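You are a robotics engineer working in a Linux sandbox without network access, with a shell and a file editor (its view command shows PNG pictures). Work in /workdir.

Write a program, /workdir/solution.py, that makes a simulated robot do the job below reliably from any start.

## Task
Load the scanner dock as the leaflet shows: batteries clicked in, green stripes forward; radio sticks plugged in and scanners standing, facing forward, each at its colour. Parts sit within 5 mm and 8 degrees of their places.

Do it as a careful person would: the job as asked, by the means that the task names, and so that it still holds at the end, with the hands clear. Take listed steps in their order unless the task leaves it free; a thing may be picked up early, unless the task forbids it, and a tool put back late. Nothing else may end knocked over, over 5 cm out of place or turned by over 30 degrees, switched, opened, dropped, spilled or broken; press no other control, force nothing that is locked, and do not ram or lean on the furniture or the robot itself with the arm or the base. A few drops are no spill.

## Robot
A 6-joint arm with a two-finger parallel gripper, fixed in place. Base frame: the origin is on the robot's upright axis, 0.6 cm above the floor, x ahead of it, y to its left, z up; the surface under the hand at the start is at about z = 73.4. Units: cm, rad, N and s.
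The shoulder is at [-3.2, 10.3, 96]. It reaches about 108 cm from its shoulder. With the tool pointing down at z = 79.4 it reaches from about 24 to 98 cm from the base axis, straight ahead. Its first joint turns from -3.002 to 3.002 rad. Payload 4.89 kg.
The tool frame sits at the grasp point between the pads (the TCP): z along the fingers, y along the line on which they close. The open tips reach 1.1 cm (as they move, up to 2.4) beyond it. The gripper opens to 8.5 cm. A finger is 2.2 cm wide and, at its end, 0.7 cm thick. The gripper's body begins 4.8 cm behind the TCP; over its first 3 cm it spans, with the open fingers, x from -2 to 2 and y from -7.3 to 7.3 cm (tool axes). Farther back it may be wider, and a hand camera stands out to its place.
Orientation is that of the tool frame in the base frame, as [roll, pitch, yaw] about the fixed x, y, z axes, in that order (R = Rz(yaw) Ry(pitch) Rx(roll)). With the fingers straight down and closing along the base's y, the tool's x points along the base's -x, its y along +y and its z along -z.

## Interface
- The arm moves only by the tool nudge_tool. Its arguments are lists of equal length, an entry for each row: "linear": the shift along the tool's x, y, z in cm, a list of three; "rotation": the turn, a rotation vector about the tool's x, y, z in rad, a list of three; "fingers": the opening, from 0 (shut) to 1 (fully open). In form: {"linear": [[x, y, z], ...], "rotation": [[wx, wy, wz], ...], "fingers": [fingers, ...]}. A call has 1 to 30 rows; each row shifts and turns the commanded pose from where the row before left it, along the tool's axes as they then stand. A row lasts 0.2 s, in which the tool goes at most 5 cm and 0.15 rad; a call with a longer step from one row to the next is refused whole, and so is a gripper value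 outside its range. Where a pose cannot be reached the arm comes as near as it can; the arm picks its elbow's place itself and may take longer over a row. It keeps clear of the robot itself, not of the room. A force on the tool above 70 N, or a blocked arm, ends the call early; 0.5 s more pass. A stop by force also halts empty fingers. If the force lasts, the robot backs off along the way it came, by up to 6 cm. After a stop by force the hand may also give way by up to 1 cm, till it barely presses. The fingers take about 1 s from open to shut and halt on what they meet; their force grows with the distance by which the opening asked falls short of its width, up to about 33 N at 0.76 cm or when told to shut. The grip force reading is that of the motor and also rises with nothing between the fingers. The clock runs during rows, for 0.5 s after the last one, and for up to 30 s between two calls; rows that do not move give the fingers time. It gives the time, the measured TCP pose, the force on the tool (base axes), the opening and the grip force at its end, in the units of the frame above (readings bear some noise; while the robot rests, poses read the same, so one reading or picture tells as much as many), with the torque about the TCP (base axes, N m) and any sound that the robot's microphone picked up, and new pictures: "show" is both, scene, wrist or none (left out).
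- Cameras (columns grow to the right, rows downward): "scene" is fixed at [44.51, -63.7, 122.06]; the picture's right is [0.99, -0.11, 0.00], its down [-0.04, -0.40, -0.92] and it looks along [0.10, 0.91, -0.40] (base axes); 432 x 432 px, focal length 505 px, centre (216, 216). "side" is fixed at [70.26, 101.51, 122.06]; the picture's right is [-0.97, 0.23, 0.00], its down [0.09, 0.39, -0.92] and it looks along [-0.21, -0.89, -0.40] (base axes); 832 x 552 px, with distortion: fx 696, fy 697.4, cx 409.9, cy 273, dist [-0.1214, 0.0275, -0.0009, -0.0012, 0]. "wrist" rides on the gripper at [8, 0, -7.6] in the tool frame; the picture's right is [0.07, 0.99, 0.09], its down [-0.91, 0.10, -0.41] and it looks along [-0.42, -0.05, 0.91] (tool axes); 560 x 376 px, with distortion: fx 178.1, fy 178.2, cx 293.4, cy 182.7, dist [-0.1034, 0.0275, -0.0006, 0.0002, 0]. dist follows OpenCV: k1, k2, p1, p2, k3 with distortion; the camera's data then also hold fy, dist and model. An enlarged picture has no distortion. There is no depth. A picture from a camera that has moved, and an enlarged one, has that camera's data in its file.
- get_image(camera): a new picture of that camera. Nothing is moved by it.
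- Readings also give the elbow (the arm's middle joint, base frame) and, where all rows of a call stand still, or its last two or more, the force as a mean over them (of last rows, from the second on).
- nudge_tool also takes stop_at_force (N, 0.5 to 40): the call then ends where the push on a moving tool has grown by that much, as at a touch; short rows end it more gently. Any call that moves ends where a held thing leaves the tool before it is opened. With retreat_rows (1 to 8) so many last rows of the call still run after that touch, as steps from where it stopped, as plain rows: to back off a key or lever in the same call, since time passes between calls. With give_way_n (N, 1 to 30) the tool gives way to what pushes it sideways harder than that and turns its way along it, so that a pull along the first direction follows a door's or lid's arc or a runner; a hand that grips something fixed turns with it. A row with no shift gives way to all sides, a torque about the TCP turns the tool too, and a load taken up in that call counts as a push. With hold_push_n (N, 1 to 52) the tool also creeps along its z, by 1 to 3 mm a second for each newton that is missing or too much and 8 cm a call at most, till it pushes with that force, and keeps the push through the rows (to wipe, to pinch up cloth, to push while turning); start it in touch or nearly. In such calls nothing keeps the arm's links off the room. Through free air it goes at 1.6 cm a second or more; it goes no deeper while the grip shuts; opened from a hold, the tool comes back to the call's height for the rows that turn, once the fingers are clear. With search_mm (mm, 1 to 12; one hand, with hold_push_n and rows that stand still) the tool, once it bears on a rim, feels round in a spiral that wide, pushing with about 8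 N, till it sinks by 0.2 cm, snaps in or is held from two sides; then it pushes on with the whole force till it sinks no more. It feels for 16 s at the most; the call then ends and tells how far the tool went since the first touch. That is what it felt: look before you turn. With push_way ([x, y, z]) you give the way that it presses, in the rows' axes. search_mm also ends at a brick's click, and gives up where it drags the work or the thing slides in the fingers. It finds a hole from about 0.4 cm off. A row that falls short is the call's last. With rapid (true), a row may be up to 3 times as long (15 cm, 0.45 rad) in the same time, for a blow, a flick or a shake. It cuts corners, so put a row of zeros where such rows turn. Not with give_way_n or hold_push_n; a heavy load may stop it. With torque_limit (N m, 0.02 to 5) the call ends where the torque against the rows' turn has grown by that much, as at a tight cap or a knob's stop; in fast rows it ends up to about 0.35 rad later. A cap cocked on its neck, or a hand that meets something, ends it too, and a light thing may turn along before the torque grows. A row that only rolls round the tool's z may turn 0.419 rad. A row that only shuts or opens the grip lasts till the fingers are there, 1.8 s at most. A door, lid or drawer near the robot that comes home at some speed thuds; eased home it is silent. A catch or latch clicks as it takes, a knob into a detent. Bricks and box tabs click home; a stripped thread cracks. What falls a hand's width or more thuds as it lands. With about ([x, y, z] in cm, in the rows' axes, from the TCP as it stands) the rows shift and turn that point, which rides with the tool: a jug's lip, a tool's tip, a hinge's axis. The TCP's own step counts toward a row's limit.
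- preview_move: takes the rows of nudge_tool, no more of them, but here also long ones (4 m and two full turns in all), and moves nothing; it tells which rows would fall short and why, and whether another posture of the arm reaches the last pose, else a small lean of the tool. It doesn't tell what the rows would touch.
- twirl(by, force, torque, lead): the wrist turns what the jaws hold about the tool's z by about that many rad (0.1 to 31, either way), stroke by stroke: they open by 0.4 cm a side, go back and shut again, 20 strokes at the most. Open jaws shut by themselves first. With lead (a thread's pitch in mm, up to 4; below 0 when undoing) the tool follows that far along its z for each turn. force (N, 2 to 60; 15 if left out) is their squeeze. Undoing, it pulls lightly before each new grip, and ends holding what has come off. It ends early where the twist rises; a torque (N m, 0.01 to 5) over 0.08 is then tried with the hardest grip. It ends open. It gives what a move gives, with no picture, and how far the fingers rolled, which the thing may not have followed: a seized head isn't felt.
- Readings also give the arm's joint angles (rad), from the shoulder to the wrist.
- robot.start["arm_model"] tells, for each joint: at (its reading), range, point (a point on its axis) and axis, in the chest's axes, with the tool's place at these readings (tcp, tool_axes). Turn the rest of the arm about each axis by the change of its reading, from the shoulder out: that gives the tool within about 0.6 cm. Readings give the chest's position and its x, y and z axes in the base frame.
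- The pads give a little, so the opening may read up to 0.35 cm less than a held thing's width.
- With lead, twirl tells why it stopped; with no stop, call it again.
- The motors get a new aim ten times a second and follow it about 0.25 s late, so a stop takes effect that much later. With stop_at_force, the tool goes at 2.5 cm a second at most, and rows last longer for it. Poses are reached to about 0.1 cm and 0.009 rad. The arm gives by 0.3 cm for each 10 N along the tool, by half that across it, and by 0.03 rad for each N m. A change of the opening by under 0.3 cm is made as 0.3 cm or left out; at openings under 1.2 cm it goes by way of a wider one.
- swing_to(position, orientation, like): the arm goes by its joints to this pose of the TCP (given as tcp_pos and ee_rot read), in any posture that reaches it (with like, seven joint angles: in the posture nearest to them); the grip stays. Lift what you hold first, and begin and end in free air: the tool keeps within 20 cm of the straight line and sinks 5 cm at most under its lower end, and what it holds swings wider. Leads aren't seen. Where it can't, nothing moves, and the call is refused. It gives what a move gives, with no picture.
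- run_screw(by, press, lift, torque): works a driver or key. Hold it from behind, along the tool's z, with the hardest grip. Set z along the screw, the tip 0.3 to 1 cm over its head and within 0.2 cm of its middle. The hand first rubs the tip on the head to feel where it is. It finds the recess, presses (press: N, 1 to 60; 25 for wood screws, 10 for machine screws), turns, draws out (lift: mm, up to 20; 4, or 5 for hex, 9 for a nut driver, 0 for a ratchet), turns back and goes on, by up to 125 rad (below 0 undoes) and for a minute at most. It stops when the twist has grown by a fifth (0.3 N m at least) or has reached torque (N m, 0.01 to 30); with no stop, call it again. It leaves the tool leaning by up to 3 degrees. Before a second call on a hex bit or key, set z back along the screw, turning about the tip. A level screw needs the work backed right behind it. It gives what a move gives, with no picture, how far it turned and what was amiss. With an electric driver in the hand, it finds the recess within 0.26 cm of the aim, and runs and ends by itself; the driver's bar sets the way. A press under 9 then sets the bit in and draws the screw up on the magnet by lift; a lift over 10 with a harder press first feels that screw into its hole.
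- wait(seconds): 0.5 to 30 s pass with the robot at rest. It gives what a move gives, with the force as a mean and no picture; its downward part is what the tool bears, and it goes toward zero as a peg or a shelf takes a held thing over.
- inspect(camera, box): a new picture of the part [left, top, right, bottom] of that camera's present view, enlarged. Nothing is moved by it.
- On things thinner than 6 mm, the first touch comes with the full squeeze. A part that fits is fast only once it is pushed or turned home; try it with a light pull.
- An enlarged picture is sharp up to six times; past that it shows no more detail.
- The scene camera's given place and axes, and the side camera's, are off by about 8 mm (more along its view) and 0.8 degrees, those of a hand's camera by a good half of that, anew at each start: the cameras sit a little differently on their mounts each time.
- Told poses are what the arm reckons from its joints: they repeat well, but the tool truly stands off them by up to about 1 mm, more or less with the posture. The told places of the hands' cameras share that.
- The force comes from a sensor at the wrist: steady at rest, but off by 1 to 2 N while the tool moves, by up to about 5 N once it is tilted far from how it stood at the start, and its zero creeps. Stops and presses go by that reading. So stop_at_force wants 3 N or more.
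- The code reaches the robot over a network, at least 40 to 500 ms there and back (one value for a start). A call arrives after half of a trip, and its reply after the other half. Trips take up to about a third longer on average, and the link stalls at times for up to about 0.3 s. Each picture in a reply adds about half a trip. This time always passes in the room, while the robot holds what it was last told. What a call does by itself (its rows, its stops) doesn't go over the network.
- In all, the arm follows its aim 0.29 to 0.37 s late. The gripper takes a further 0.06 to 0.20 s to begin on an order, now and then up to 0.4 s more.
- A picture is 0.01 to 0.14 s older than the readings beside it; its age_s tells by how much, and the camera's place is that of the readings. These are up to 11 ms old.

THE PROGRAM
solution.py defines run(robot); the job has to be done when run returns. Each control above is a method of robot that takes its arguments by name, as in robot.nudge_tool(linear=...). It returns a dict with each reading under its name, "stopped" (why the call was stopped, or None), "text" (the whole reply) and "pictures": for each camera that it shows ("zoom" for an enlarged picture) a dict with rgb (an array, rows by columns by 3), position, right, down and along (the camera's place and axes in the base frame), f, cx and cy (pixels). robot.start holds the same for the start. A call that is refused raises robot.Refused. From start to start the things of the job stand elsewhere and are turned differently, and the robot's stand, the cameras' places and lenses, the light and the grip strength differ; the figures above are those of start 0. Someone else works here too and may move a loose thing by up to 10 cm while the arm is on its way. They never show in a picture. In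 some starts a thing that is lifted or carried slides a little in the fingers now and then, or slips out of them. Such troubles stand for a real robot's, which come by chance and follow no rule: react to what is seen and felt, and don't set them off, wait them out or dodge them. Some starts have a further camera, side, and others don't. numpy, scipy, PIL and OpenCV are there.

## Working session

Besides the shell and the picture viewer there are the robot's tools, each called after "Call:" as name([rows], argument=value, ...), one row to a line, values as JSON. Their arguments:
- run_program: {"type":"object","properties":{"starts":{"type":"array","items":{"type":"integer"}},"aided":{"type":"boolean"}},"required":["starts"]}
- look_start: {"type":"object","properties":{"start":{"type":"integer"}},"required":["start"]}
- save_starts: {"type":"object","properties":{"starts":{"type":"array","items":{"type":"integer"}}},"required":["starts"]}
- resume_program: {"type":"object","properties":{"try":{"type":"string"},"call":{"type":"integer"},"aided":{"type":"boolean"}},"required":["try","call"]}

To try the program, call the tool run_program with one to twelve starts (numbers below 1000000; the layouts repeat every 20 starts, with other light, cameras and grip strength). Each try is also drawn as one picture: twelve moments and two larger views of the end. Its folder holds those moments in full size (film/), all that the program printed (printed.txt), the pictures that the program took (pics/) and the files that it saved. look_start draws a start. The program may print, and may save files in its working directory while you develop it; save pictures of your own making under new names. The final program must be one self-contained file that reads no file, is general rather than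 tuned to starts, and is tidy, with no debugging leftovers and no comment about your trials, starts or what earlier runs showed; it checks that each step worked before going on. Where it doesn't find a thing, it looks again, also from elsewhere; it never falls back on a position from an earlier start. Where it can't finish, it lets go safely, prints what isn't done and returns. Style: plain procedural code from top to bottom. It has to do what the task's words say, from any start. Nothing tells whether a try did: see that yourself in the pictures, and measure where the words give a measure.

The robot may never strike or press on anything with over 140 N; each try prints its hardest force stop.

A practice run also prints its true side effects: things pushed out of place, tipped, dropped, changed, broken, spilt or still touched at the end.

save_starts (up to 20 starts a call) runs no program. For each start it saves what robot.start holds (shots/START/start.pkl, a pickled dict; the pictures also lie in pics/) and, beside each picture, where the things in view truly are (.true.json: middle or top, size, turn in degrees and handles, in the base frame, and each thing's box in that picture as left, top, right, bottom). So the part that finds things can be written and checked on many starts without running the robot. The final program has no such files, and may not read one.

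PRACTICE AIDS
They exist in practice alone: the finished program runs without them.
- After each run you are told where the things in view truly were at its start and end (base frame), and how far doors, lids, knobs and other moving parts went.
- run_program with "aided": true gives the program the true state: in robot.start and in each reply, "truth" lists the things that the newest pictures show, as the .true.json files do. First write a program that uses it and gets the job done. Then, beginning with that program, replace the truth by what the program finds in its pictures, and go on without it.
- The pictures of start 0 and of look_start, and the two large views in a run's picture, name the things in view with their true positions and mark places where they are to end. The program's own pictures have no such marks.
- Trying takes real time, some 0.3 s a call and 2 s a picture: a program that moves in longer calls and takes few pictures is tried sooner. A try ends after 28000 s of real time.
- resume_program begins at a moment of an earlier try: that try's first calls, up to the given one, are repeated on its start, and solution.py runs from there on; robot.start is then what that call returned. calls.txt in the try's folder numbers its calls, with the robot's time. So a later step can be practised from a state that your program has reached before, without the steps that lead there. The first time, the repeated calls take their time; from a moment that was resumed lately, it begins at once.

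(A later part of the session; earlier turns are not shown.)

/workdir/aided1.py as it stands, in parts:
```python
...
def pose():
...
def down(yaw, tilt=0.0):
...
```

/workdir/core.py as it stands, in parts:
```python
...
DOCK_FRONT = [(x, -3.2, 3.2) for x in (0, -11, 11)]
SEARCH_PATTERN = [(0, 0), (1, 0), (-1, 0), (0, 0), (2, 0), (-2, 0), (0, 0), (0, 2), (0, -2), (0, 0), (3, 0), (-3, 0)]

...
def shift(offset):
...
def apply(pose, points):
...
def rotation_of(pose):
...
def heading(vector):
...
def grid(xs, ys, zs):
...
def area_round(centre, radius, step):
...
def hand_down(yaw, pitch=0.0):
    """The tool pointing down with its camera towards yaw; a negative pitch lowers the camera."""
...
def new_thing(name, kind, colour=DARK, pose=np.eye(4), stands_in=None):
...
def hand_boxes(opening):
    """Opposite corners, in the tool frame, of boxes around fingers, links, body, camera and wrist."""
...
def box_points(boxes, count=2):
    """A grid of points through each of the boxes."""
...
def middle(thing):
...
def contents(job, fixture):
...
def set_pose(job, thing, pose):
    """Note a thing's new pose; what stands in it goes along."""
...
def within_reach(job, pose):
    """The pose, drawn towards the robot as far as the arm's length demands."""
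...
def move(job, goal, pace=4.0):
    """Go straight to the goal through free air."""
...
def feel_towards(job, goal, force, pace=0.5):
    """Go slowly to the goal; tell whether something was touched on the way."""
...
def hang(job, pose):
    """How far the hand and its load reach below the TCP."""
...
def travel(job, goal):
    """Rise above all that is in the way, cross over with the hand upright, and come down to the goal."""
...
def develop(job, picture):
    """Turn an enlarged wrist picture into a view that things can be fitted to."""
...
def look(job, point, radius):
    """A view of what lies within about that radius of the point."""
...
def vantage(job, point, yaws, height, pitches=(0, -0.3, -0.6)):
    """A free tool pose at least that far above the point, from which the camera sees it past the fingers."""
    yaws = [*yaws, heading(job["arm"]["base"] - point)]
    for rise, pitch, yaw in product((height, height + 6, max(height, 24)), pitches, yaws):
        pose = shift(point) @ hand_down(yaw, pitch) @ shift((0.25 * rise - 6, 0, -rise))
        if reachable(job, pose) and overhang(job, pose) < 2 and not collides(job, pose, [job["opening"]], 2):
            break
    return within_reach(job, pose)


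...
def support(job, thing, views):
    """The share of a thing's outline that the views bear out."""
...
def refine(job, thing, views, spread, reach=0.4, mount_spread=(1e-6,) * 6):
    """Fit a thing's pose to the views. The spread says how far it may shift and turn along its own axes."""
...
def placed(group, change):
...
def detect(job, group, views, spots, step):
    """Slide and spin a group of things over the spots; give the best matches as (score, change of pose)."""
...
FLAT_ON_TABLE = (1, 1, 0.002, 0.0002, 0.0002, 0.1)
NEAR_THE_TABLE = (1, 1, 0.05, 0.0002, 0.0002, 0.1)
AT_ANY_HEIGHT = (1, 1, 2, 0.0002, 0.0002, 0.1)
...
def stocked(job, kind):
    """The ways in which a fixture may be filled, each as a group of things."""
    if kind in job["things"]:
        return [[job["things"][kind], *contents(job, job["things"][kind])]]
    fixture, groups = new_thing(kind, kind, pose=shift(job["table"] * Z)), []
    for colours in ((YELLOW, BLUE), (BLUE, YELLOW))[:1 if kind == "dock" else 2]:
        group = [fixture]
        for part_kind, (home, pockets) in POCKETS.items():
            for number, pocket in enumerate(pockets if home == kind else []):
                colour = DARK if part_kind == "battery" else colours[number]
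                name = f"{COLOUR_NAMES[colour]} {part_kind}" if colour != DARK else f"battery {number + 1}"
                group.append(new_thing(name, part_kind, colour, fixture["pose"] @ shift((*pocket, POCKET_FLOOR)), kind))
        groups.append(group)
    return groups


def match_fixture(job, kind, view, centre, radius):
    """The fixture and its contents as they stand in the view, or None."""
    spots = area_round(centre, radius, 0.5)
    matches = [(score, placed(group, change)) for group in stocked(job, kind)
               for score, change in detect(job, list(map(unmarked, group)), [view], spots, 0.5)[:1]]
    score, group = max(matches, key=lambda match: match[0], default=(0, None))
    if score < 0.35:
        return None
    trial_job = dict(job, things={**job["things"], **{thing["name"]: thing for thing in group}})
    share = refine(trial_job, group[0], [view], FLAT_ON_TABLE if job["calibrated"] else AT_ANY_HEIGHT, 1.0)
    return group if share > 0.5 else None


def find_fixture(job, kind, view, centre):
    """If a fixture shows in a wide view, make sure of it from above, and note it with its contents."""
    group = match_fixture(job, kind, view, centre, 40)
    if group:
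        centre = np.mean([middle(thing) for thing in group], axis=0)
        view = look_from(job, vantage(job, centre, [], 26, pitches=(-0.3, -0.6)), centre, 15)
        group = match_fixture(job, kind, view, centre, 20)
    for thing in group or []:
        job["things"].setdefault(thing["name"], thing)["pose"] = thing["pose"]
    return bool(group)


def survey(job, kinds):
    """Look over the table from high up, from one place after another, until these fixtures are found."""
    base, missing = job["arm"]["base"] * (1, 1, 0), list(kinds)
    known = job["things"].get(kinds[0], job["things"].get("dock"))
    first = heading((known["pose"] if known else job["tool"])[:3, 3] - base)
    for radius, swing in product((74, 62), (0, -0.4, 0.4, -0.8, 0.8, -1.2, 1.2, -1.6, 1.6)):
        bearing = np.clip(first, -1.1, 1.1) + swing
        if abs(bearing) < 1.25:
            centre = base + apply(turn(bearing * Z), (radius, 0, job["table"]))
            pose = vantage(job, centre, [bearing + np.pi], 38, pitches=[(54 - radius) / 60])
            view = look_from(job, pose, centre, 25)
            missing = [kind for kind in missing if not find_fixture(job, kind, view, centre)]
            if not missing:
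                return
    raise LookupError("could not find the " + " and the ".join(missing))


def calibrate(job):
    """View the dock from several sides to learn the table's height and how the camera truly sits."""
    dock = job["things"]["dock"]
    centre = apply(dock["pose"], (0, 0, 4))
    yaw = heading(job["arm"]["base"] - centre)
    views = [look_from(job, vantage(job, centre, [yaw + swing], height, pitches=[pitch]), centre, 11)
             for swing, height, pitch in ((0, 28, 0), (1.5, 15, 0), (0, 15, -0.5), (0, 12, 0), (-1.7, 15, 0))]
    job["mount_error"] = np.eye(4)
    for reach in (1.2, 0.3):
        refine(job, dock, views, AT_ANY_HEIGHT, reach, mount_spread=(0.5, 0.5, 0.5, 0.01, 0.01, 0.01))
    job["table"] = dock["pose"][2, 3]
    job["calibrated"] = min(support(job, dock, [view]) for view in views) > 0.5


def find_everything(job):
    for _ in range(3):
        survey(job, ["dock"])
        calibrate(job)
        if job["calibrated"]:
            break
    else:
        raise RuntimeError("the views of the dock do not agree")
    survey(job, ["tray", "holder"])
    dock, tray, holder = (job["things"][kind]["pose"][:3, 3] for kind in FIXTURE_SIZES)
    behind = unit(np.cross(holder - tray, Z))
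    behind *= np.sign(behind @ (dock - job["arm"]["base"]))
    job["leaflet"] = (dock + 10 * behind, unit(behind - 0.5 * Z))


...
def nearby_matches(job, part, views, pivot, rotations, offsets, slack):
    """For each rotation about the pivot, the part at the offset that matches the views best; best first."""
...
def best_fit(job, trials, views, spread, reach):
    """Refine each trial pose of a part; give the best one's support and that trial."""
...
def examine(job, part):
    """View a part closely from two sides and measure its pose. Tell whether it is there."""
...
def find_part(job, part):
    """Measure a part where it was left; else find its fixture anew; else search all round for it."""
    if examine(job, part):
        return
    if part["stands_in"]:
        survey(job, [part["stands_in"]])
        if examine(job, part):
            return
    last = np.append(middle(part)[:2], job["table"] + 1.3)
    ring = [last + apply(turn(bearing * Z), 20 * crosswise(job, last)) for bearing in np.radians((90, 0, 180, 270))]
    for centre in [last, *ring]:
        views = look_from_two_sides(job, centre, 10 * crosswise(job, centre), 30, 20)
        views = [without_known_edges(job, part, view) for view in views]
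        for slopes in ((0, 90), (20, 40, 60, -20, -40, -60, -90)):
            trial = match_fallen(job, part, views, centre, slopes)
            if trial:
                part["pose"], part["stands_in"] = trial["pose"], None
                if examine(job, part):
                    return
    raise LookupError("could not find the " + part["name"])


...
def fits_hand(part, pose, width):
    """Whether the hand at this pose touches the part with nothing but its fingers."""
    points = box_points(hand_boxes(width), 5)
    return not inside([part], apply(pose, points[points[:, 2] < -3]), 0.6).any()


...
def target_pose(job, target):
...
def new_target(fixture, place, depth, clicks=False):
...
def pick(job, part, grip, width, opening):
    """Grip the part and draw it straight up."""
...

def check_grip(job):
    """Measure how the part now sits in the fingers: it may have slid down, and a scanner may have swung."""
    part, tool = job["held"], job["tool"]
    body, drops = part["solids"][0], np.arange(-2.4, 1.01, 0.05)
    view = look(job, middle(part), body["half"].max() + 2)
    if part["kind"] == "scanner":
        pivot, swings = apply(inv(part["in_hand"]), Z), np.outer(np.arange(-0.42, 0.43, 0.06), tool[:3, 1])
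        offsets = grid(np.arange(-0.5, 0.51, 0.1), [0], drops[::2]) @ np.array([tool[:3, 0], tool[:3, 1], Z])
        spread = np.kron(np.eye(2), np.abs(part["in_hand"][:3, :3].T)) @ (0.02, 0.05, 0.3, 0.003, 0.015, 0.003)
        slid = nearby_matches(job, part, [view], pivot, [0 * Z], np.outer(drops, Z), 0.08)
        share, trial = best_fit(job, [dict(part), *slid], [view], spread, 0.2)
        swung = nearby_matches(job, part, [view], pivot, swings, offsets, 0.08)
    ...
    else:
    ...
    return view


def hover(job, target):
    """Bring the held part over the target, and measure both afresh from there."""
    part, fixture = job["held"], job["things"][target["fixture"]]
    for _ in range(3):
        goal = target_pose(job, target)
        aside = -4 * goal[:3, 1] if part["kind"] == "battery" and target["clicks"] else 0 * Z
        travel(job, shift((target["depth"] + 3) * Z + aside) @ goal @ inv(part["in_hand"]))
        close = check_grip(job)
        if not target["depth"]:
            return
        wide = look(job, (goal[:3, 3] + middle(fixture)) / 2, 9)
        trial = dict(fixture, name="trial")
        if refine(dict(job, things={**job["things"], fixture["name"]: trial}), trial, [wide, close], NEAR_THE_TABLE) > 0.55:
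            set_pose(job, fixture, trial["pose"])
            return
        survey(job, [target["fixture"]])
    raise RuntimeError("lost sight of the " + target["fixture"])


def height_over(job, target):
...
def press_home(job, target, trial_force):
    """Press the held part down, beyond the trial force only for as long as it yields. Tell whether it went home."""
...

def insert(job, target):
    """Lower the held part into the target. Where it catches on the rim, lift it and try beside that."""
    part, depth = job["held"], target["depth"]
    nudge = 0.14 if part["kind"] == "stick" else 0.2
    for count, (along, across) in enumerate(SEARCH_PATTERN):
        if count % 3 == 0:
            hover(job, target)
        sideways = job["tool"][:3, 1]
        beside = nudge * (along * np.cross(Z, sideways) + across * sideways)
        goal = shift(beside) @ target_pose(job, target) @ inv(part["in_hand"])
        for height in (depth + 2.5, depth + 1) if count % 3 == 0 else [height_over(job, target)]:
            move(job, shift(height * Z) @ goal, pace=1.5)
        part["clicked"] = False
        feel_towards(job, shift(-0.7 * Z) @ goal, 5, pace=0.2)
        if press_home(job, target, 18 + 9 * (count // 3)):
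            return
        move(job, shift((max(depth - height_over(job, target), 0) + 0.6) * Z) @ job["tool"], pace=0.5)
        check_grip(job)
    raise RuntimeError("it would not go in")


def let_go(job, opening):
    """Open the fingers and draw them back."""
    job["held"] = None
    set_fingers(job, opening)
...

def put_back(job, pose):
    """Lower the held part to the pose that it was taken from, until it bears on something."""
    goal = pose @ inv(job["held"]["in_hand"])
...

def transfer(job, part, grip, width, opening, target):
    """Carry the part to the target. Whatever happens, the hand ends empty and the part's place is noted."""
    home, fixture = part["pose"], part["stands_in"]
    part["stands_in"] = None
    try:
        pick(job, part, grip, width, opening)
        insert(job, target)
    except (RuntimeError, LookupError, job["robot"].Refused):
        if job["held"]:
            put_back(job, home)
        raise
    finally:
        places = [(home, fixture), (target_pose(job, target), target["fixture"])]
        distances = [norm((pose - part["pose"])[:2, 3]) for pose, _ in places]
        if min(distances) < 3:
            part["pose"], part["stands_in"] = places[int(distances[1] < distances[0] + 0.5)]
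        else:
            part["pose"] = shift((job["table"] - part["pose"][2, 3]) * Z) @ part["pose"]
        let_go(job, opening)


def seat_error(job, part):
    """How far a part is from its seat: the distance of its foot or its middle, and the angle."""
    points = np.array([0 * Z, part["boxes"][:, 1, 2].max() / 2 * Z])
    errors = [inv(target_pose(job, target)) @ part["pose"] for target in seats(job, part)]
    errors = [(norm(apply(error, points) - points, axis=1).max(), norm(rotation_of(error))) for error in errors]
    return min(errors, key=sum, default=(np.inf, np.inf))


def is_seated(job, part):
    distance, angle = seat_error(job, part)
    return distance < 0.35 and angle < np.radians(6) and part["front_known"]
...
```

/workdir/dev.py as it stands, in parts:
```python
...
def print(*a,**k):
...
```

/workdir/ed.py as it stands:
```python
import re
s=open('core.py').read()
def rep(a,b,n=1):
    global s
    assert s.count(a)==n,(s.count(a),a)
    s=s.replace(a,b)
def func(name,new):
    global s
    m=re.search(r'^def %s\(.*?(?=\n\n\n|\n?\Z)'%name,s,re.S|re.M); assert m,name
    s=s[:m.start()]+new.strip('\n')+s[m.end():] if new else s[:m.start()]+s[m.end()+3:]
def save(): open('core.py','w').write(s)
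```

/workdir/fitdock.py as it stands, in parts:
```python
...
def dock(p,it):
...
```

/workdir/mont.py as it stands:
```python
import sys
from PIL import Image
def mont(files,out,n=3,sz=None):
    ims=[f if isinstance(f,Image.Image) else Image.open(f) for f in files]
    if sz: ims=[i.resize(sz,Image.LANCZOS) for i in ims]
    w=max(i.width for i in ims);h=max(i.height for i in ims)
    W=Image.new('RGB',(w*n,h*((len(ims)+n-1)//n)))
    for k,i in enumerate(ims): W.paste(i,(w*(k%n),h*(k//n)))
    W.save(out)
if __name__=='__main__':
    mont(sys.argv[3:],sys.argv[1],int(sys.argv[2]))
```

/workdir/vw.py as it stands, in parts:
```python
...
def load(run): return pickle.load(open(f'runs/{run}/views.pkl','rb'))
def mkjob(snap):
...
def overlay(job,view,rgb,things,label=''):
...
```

```bash
cd /workdir && cat > e4.py <<'EOF'
from ed import *
rep("points = box_points(hand_boxes(width), 5)\n","points = box_points(hand_boxes(width + 1.6), 5)\n")
rep('''    yaws = [*yaws, heading(job["arm"]["base"] - point)]
''','''    yaws = [*yaws, heading(job["arm"]["base"] - point)]
    height += hang(job, hand_down(0)) if job["held"] else 0
''')
rep('''        return [[job["things"][kind], *contents(job, job["things"][kind])]]
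''','''        fixture = job["things"][kind]
        return [[fixture, *contents(job, fixture)], [fixture]]
''')
func('match_fixture','''
def match_fixture(job, kind, view, centre, radius):
    """The fixture and its contents as they stand in the view, or None. A known one cannot have gone far."""
    known = job["things"].get(kind)
    spots = area_round(middle(known), 28 if kind == "dock" else 18, 0.5) if known else area_round(centre, radius, 0.5)
    matches = [(score, change, group) for group in stocked(job, kind)
               for score, change in detect(job, list(map(unmarked, group)), [view], spots, 0.5)
               if not known or norm(rotation_of(change)) < 1.5]
    score, change, group = max(matches, key=lambda match: match[0], default=(0, None, None))
    if score < 0.35:
        return None
    group = placed(group, change)
    things = [thing for thing in job["things"].values() if thing["stands_in"] != kind] + group
    trial_job = dict(job, things={thing["name"]: thing for thing in things})
    share = refine(trial_job, group[0], [view], FLAT_ON_TABLE if job["calibrated"] else AT_ANY_HEIGHT, 1.0)
    return group if share > 0.5 else None
''')
rep('''    for thing in group or []:
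        job["things"].setdefault(thing["name"], thing)["pose"] = thing["pose"]
    return bool(group)''','''    if group and kind in job["things"]:
        set_pose(job, job["things"][kind], group[0]["pose"])
    elif group:
        job["things"].update((thing["name"], thing) for thing in group)
    return bool(group)''')
rep('''    """Look over the table from high up, from one place after another, until these fixtures are found."""''',
'''    """Look over the table from high up, from one place after another. Tell whether these fixtures were found."""''')
rep('''            if not missing:
                return
    raise LookupError("could not find the " + " and the ".join(missing))''','''            if not missing:
                return True
    return False''')
rep('''        survey(job, ["dock"])
        calibrate(job)''','''        if not survey(job, ["dock"]):
            raise LookupError("could not find the dock")
        calibrate(job)''')
rep('''        if job["calibrated"]:
            break
    else:
        raise RuntimeError("the views of the dock do not agree")
    survey(job, ["tray", "holder"])
''','''        if job["calibrated"]:
            break
        job["things"].clear()
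    else:
        raise RuntimeError("the views of the dock do not agree")
    if not survey(job, ["tray", "holder"]):
        raise LookupError("could not find the holders with the parts")
''')
rep('''    job["mount_error"] = np.eye(4)
    for reach in (1.2, 0.3):
        refine(job, dock, views, AT_ANY_HEIGHT, reach, mount_spread=(0.5, 0.5, 0.5, 0.01, 0.01, 0.01))
    job["table"] = dock["pose"][2, 3]
    job["calibrated"] = min(support(job, dock, [view]) for view in views) > 0.5
''','''    for reach in (1.2, 0.3):
        refine(job, dock, views, AT_ANY_HEIGHT, reach, mount_spread=(0.5, 0.5, 0.5, 0.01, 0.01, 0.01))
    if min(support(job, dock, [view]) for view in views) > 0.5:
        job["table"], job["calibrated"] = dock["pose"][2, 3], True
    else:
        job["mount_error"] = np.eye(4)
''')
rep('''    if examine(job, part):
        return
    if part["stands_in"]:
        survey(job, [part["stands_in"]])
        if examine(job, part):
            return
''','''    if examine(job, part) or (part["stands_in"] and survey(job, [part["stands_in"]]) and examine(job, part)):
        return
''')
func('check_grip','''
def match_slid(job, part, view):
    """The held part after sliding down, judged by its two ends alone: its sides lie in the shade of the pads."""
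    body = part["solids"][0]
    pad_to_pad = np.abs(body["edges"][:, 3:6] @ part["in_hand"][1, :3]) > 0.9
    ends = dict(part, marks=[], solids=[dict(body, edges=body["edges"][pad_to_pad])])
    return nearby_matches(job, ends, [view], 0 * Z, [0 * Z], np.outer(np.arange(-2.4, 1.01, 0.05), Z), 0.06)[0]


def match_swung(job, part, view):
    """The held part after sliding down or, where that fits clearly better, after swinging between the pads."""
    across, closing = job["tool"][:3, 0], job["tool"][:3, 1]
    pivot, to_own_axes = part["solids"][0]["centre"], np.kron(np.eye(2), np.abs(part["in_hand"][:3, :3].T))
    slid = nearby_matches(job, part, [view], pivot, [0 * Z], np.outer(np.arange(-3, 1.01, 0.1), Z), 0.08)
    share, slid = best_fit(job, [dict(part), *slid], [view], to_own_axes @ (0.02, 0.01, 0.3, 0.002, 0.015, 0.002), 0.2)
    offsets = grid(np.arange(-3.6, 3.7, 0.2), [0], np.arange(-4, 1.5, 0.2)) @ np.array([across, closing, Z])
    swung = nearby_matches(job, part, [view], pivot, np.outer(np.arange(-0.56, 0.57, 0.07), closing), offsets, 0.14)
    swung_share, swung = best_fit(job, swung[:8], [view], to_own_axes @ (0.3, 0.01, 0.3, 0.002, 0.05, 0.002), 0.4)
    return max((0.35, part), (share, slid), (swung_share - 0.1, swung), key=lambda fit: fit[0])[1]


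def check_grip(job):
    """Measure how the part now sits in the fingers, and give the view."""
    part = job["held"]
    view = look(job, middle(part), part["solids"][0]["half"].max() + 2)
    part["pose"] = (match_swung if part["kind"] == "scanner" else match_slid)(job, part, view)["pose"]
    part["in_hand"] = inv(job["tool"]) @ part["pose"]
    return view


def remeasure(job, fixture, views):
    """Fit a fixture near its noted pose. Tell whether it is still there."""
    trial = dict(fixture, name="trial")
    found = refine(dict(job, things={**job["things"], fixture["name"]: trial}), trial, views, NEAR_THE_TABLE) > 0.55
    if found:
        set_pose(job, fixture, trial["pose"])
    return found
''')
func('hover','''
def hover(job, target):
    """Bring the held part over the target, and measure both afresh on the way down."""
    part, fixture = job["held"], job["things"][target["fixture"]]
    for _ in range(3):
        for height in (8, 3):
            goal = target_pose(job, target)
            aside = -4 * goal[:3, 1] if part["kind"] == "battery" and target["clicks"] else 0 * Z
            travel(job, within_reach(job, shift((target["depth"] + height) * Z + aside) @ goal @ inv(part["in_hand"])))
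            views = [check_grip(job)] if height == 3 else []
            spot = (goal[:3, 3] + middle(fixture)) / 2
            if target["depth"] and not remeasure(job, fixture, [look(job, spot, 9), *views]):
                break
        else:
            return
        survey(job, [target["fixture"]])
    raise RuntimeError("lost sight of the " + target["fixture"])
''')
func('insert','''
def insert(job, target):
    """Lower the held part into the target. Where it catches on the rim, lift it and try beside that."""
    part, depth = job["held"], target["depth"]
    for count, (along, across) in enumerate(SEARCH_PATTERN):
        error = inv(part["pose"]) @ target_pose(job, target)
        far = norm((target_pose(job, target) - part["pose"])[:2, 3]) > 2 or norm(rotation_of(error)) > 0.3
        heights = [height_over(job, target)]
        if far or count in (3, 6, 9):
            hover(job, target)
            heights = [depth + 2.5, depth + 1]
        sideways = job["tool"][:3, 1]
        beside = SEARCH_STEPS[part["kind"]] * (along * np.cross(Z, sideways) + across * sideways)
        goal = shift(beside) @ target_pose(job, target) @ inv(part["in_hand"])
        for height in heights:
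            move(job, shift(height * Z) @ goal, pace=1.5)
        part["clicked"] = False
        feel_towards(job, shift(-0.7 * Z) @ goal, 5, pace=0.2)
        if press_home(job, target, 18 + 9 * (count // 3)):
            return
        move(job, shift((max(depth - height_over(job, target), 0) + 0.6) * Z) @ job["tool"], pace=0.5)
        check_grip(job)
    raise RuntimeError("it would not go in")
''')
rep('SEARCH_PATTERN =','SEARCH_STEPS = {"battery": 0.2, "stick": 0.14, "scanner": 0.4}\nSEARCH_PATTERN =')
func('put_back','''
def put_back(job, origin):
    """Return the held part to where it was taken from; failing that, set it down on what is under it."""
    try:
        insert(job, origin)
    except (RuntimeError, job["robot"].Refused):
        if job["held"]:
            feel_towards(job, shift((job["table"] - job["tool"][2, 3]) * Z) @ job["tool"], 5)
''')
func('transfer','''
def transfer(job, part, grip, width, opening, target):
    """Carry the part to the target. Whatever happens, the hand ends empty and the part's place is noted."""
    fixture = job["things"][part["stands_in"] or "dock"]
    origin = new_target(fixture["name"], inv(fixture["pose"]) @ part["pose"], 3 if part["stands_in"] else 0)
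    part["stands_in"] = None
    try:
        pick(job, part, grip, width, opening)
        if part["kind"] == "scanner":
            expected = middle(part)
            check_grip(job)
            if origin["depth"] and norm(middle(part) - expected) > 1.3:
                raise RuntimeError("it slid too far in the fingers")
        insert(job, target)
    except (RuntimeError, job["robot"].Refused):
        if job["held"]:
            put_back(job, origin)
        raise
    finally:
        note_place(job, part, [target, origin])
        let_go(job, opening)


def note_place(job, part, targets):
    """Note where a part that leaves the hand is likely to end: in the target under it, else on the table."""
    for target in targets:
        if norm((target_pose(job, target) - part["pose"])[:2, 3]) < 3:
            part["pose"], part["stands_in"] = target_pose(job, target), target["fixture"] if target["depth"] else None
            return
    part["pose"] = shift((job["table"] - part["pose"][2, 3]) * Z) @ part["pose"]
''')
save()
EOF
python e4.py; python gripset.py >/dev/null; cat > chk5.py <<'EOF'
from vw import *
import time
D=pickle.load(open('gripset.pkl','rb'))
for run,i,pic,snap,t in D:
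    job=mkjob(snap); part=job['held']
    if part['kind']!='scanner' or (run=='012_start15' and 77<i<110): continue
    part['opaque']=C.new_thing('',part['kind'])['opaque']
    C.look=lambda job,*a: C.develop(job,pic)
    t0=time.time(); v=C.check_grip(job); print(run,i,np.round(C.apply(part['pose'],(0,-2.08,7.95))-t['centre'],2),'tilt %.1f'%np.degrees(np.arccos(part['pose'][2,2])),t['tilt'],'sup %.2f t %.1f'%(C.support(job,part,[v]),time.time()-t0))
EOF
python chk5.py
```

```text
008_start3 72 [0.01 0.13 0.03] tilt 0.2 1 sup 0.88 t 0.8
008_start3 79 [ 0.02  0.07 -0.04] tilt 0.1 1 sup 0.86 t 0.8
012_start15 72 [ 0.04 -0.03 -0.12] tilt 0.4 0 sup 0.94 t 0.8
012_start15 77 [ 0.06  0.08 -0.09] tilt 0.7 1 sup 0.85 t 0.8
012_start15 112 [ 0.03  0.05 -0.06] tilt 4.9 5 sup 0.85 t 0.8
012_start15 114 [ 0.05  0.06 -0.08] tilt 2.1 2 sup 0.86 t 0.8
012_start4 77 [-0.01 -0.02 -0.1 ] tilt 0.2 0 sup 0.88 t 0.8
012_start9 45 [ 0.01 -0.05  0.07] tilt 0.4 1 sup 0.88 t 0.7
012_start9 52 [0.04 0.01 0.07] tilt 0.1 0 sup 0.88 t 0.7
015_start39 64 [-0.04 -0.03  0.05] tilt 0.7 0 sup 0.85 t 0.7
015_start39 71 [0.06 0.01 0.04] tilt 0.8 1 sup 0.93 t 0.7
016_start23 126 [-0.05  0.04  0.1 ] tilt 0.2 0 sup 0.86 t 0.3
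017_start0 51 [ 0.04 -0.01  0.02] tilt 0.2 0 sup 0.66 t 0.6
017_start0 58 [ 0.04 -0.05  0.03] tilt 0.8 0 sup 0.70 t 0.6
017_start1 54 [ 0.02 -0.05 -0.09] tilt 0.4 0 sup 0.91 t 0.7
017_start1 61 [ 0.03  0.02 -0.01] tilt 0.1 0 sup 0.83 t 0.7
017_start14 107 [-0.01  0.06  0.  ] tilt 0.4 0 sup 0.92 t 0.7
017_start14 114 [ 0.05 -0.03 -0.06] tilt 0.3 0 sup 0.76 t 0.7
017_start15 85 [-0.02  0.02 -0.1 ] tilt 0.2 0 sup 0.67 t 0.6
017_start15 92 [ 0.05  0.01 -0.07] tilt 0.9 1 sup 0.93 t 0.7
017_start19 73 [ 0.03  0.04 -0.03] tilt 0.2 1 sup 0.82 t 0.7
017_start19 80 [-0.02  0.04 -0.07] tilt 0.1 1 sup 0.86 t 0.7
017_start6 53 [ 0.01 -0.06 -0.01] tilt 1.0 1 sup 0.46 t 0.6
017_start6 60 [ 0.06  0.04 -0.03] tilt 0.2 0 sup 0.90 t 0.7
018_start14 50 [-0.05  0.11 -0.01] tilt 0.1 0 sup 0.92 t 0.7
018_start14 57 [-0.01  0.07  0.  ] tilt 0.4 1 sup 0.78 t 0.7
018_start15 51 [-0.23  0.08  0.11] tilt 0.8 2 sup 0.58 t 0.6
018_start15 53 [-0.4   0.04  0.11] tilt 0.8 3 sup 0.63 t 0.7
018_start15 54 [-0.34  0.    0.14] tilt 0.1 4 sup 0.66 t 0.7
018_start15 55 [-0.26 -0.05  0.06] tilt 1.2 4 sup 0.57 t 0.7
018_start15 56 [-0.33 -0.04  0.14] tilt 0.8 3 sup 0.61 t 0.7
018_start15 58 [-0.35  0.05  0.1 ] tilt 0.5 4 sup 0.57 t 0.7
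018_start15 64 [ 0.03  0.17 -0.04] tilt 5.7 6 sup 0.90 t 0.7
018_start15 66 [0.12 0.08 0.07] tilt 5.9 6 sup 0.87 t 0.7
018_start15 67 [0.11 0.02 0.04] tilt 6.4 6 sup 0.85 t 0.8
018_start15 68 [0.04 0.   0.05] tilt 6.2 6 sup 0.89 t 0.8
018_start15 69 [ 0.91 -0.32  0.13] tilt 11.6 7 sup 0.62 t 0.7
018_start15 71 [ 0.13 -0.07 -0.35] tilt 9.6 7 sup 0.63 t 0.7
018_start15 72 [ 0.07 -0.07 -0.  ] tilt 7.0 7 sup 0.63 t 0.8
018_start15 73 [-0.06  0.04  0.02] tilt 6.7 7 sup 0.71 t 0.8
018_start15 74 [ 0.89 -0.34  0.06] tilt 11.2 7 sup 0.64 t 0.7
018_start15 76 [0.07 0.01 0.  ] tilt 7.3 7 sup 0.70 t 0.7
018_start15 77 [-0.    0.01 -0.02] tilt 6.6 7 sup 0.71 t 0.8
018_start15 78 [0.03 0.06 0.01] tilt 7.1 7 sup 0.86 t 0.8
018_start15 79 [ 0.    0.04 -0.03] tilt 6.6 7 sup 0.82 t 0.8
018_start15 81 [ 0.07 -0.03  0.02] tilt 6.8 7 sup 0.88 t 0.8
018_start15 82 [-0.04 -0.01  0.02] tilt 7.1 7 sup 0.70 t 0.8
018_start15 83 [-0.   -0.03 -0.01] tilt 7.0 7 sup 0.89 t 0.8
018_start2 50 [0.06 0.01 0.02] tilt 0.4 1 sup 0.88 t 0.7
018_start2 57 [0.02 0.06 0.05] tilt 0.5 1 sup 0.91 t 0.7
018_start5 51 [0.03 0.   0.03] tilt 0.2 0 sup 0.86 t 0.7
018_start5 58 [-0.01 -0.06 -0.01] tilt 0.3 0 sup 0.92 t 0.8
018_start7 49 [0.04 0.09 0.01] tilt 0.4 0 sup 0.85 t 0.8
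018_start7 56 [ 0.01  0.01 -0.06] tilt 0.5 1 sup 0.88 t 0.8
018_start8 50 [ 0.02  0.03 -0.1 ] tilt 0.2 1 sup 0.82 t 0.8
018_start8 57 [ 0.01 -0.05 -0.08] tilt 0.6 1 sup 0.88 t 0.8
```

```bash
cd /workdir && cat > chk6.py <<'EOF'
from vw import *
D=pickle.load(open('gripset.pkl','rb')); ims=[]
for run,i,pic,snap,t in D:
    if (run,i) not in [('017_start6',53),('017_start15',85),('017_start0',51),('018_start15',54)]: continue
    job=mkjob(snap); part=job['held']
    C.look=lambda job,*a: C.develop(job,pic)
    v=C.check_grip(job); 
    im=overlay(job,v,pic['rgb'],[part],run)
    ims.append(im.crop((120,0,440,376)).resize((640,752),Image.NEAREST))
mont(ims,'v.png',4)
EOF
python chk6.py
```

```text
(no output)
```

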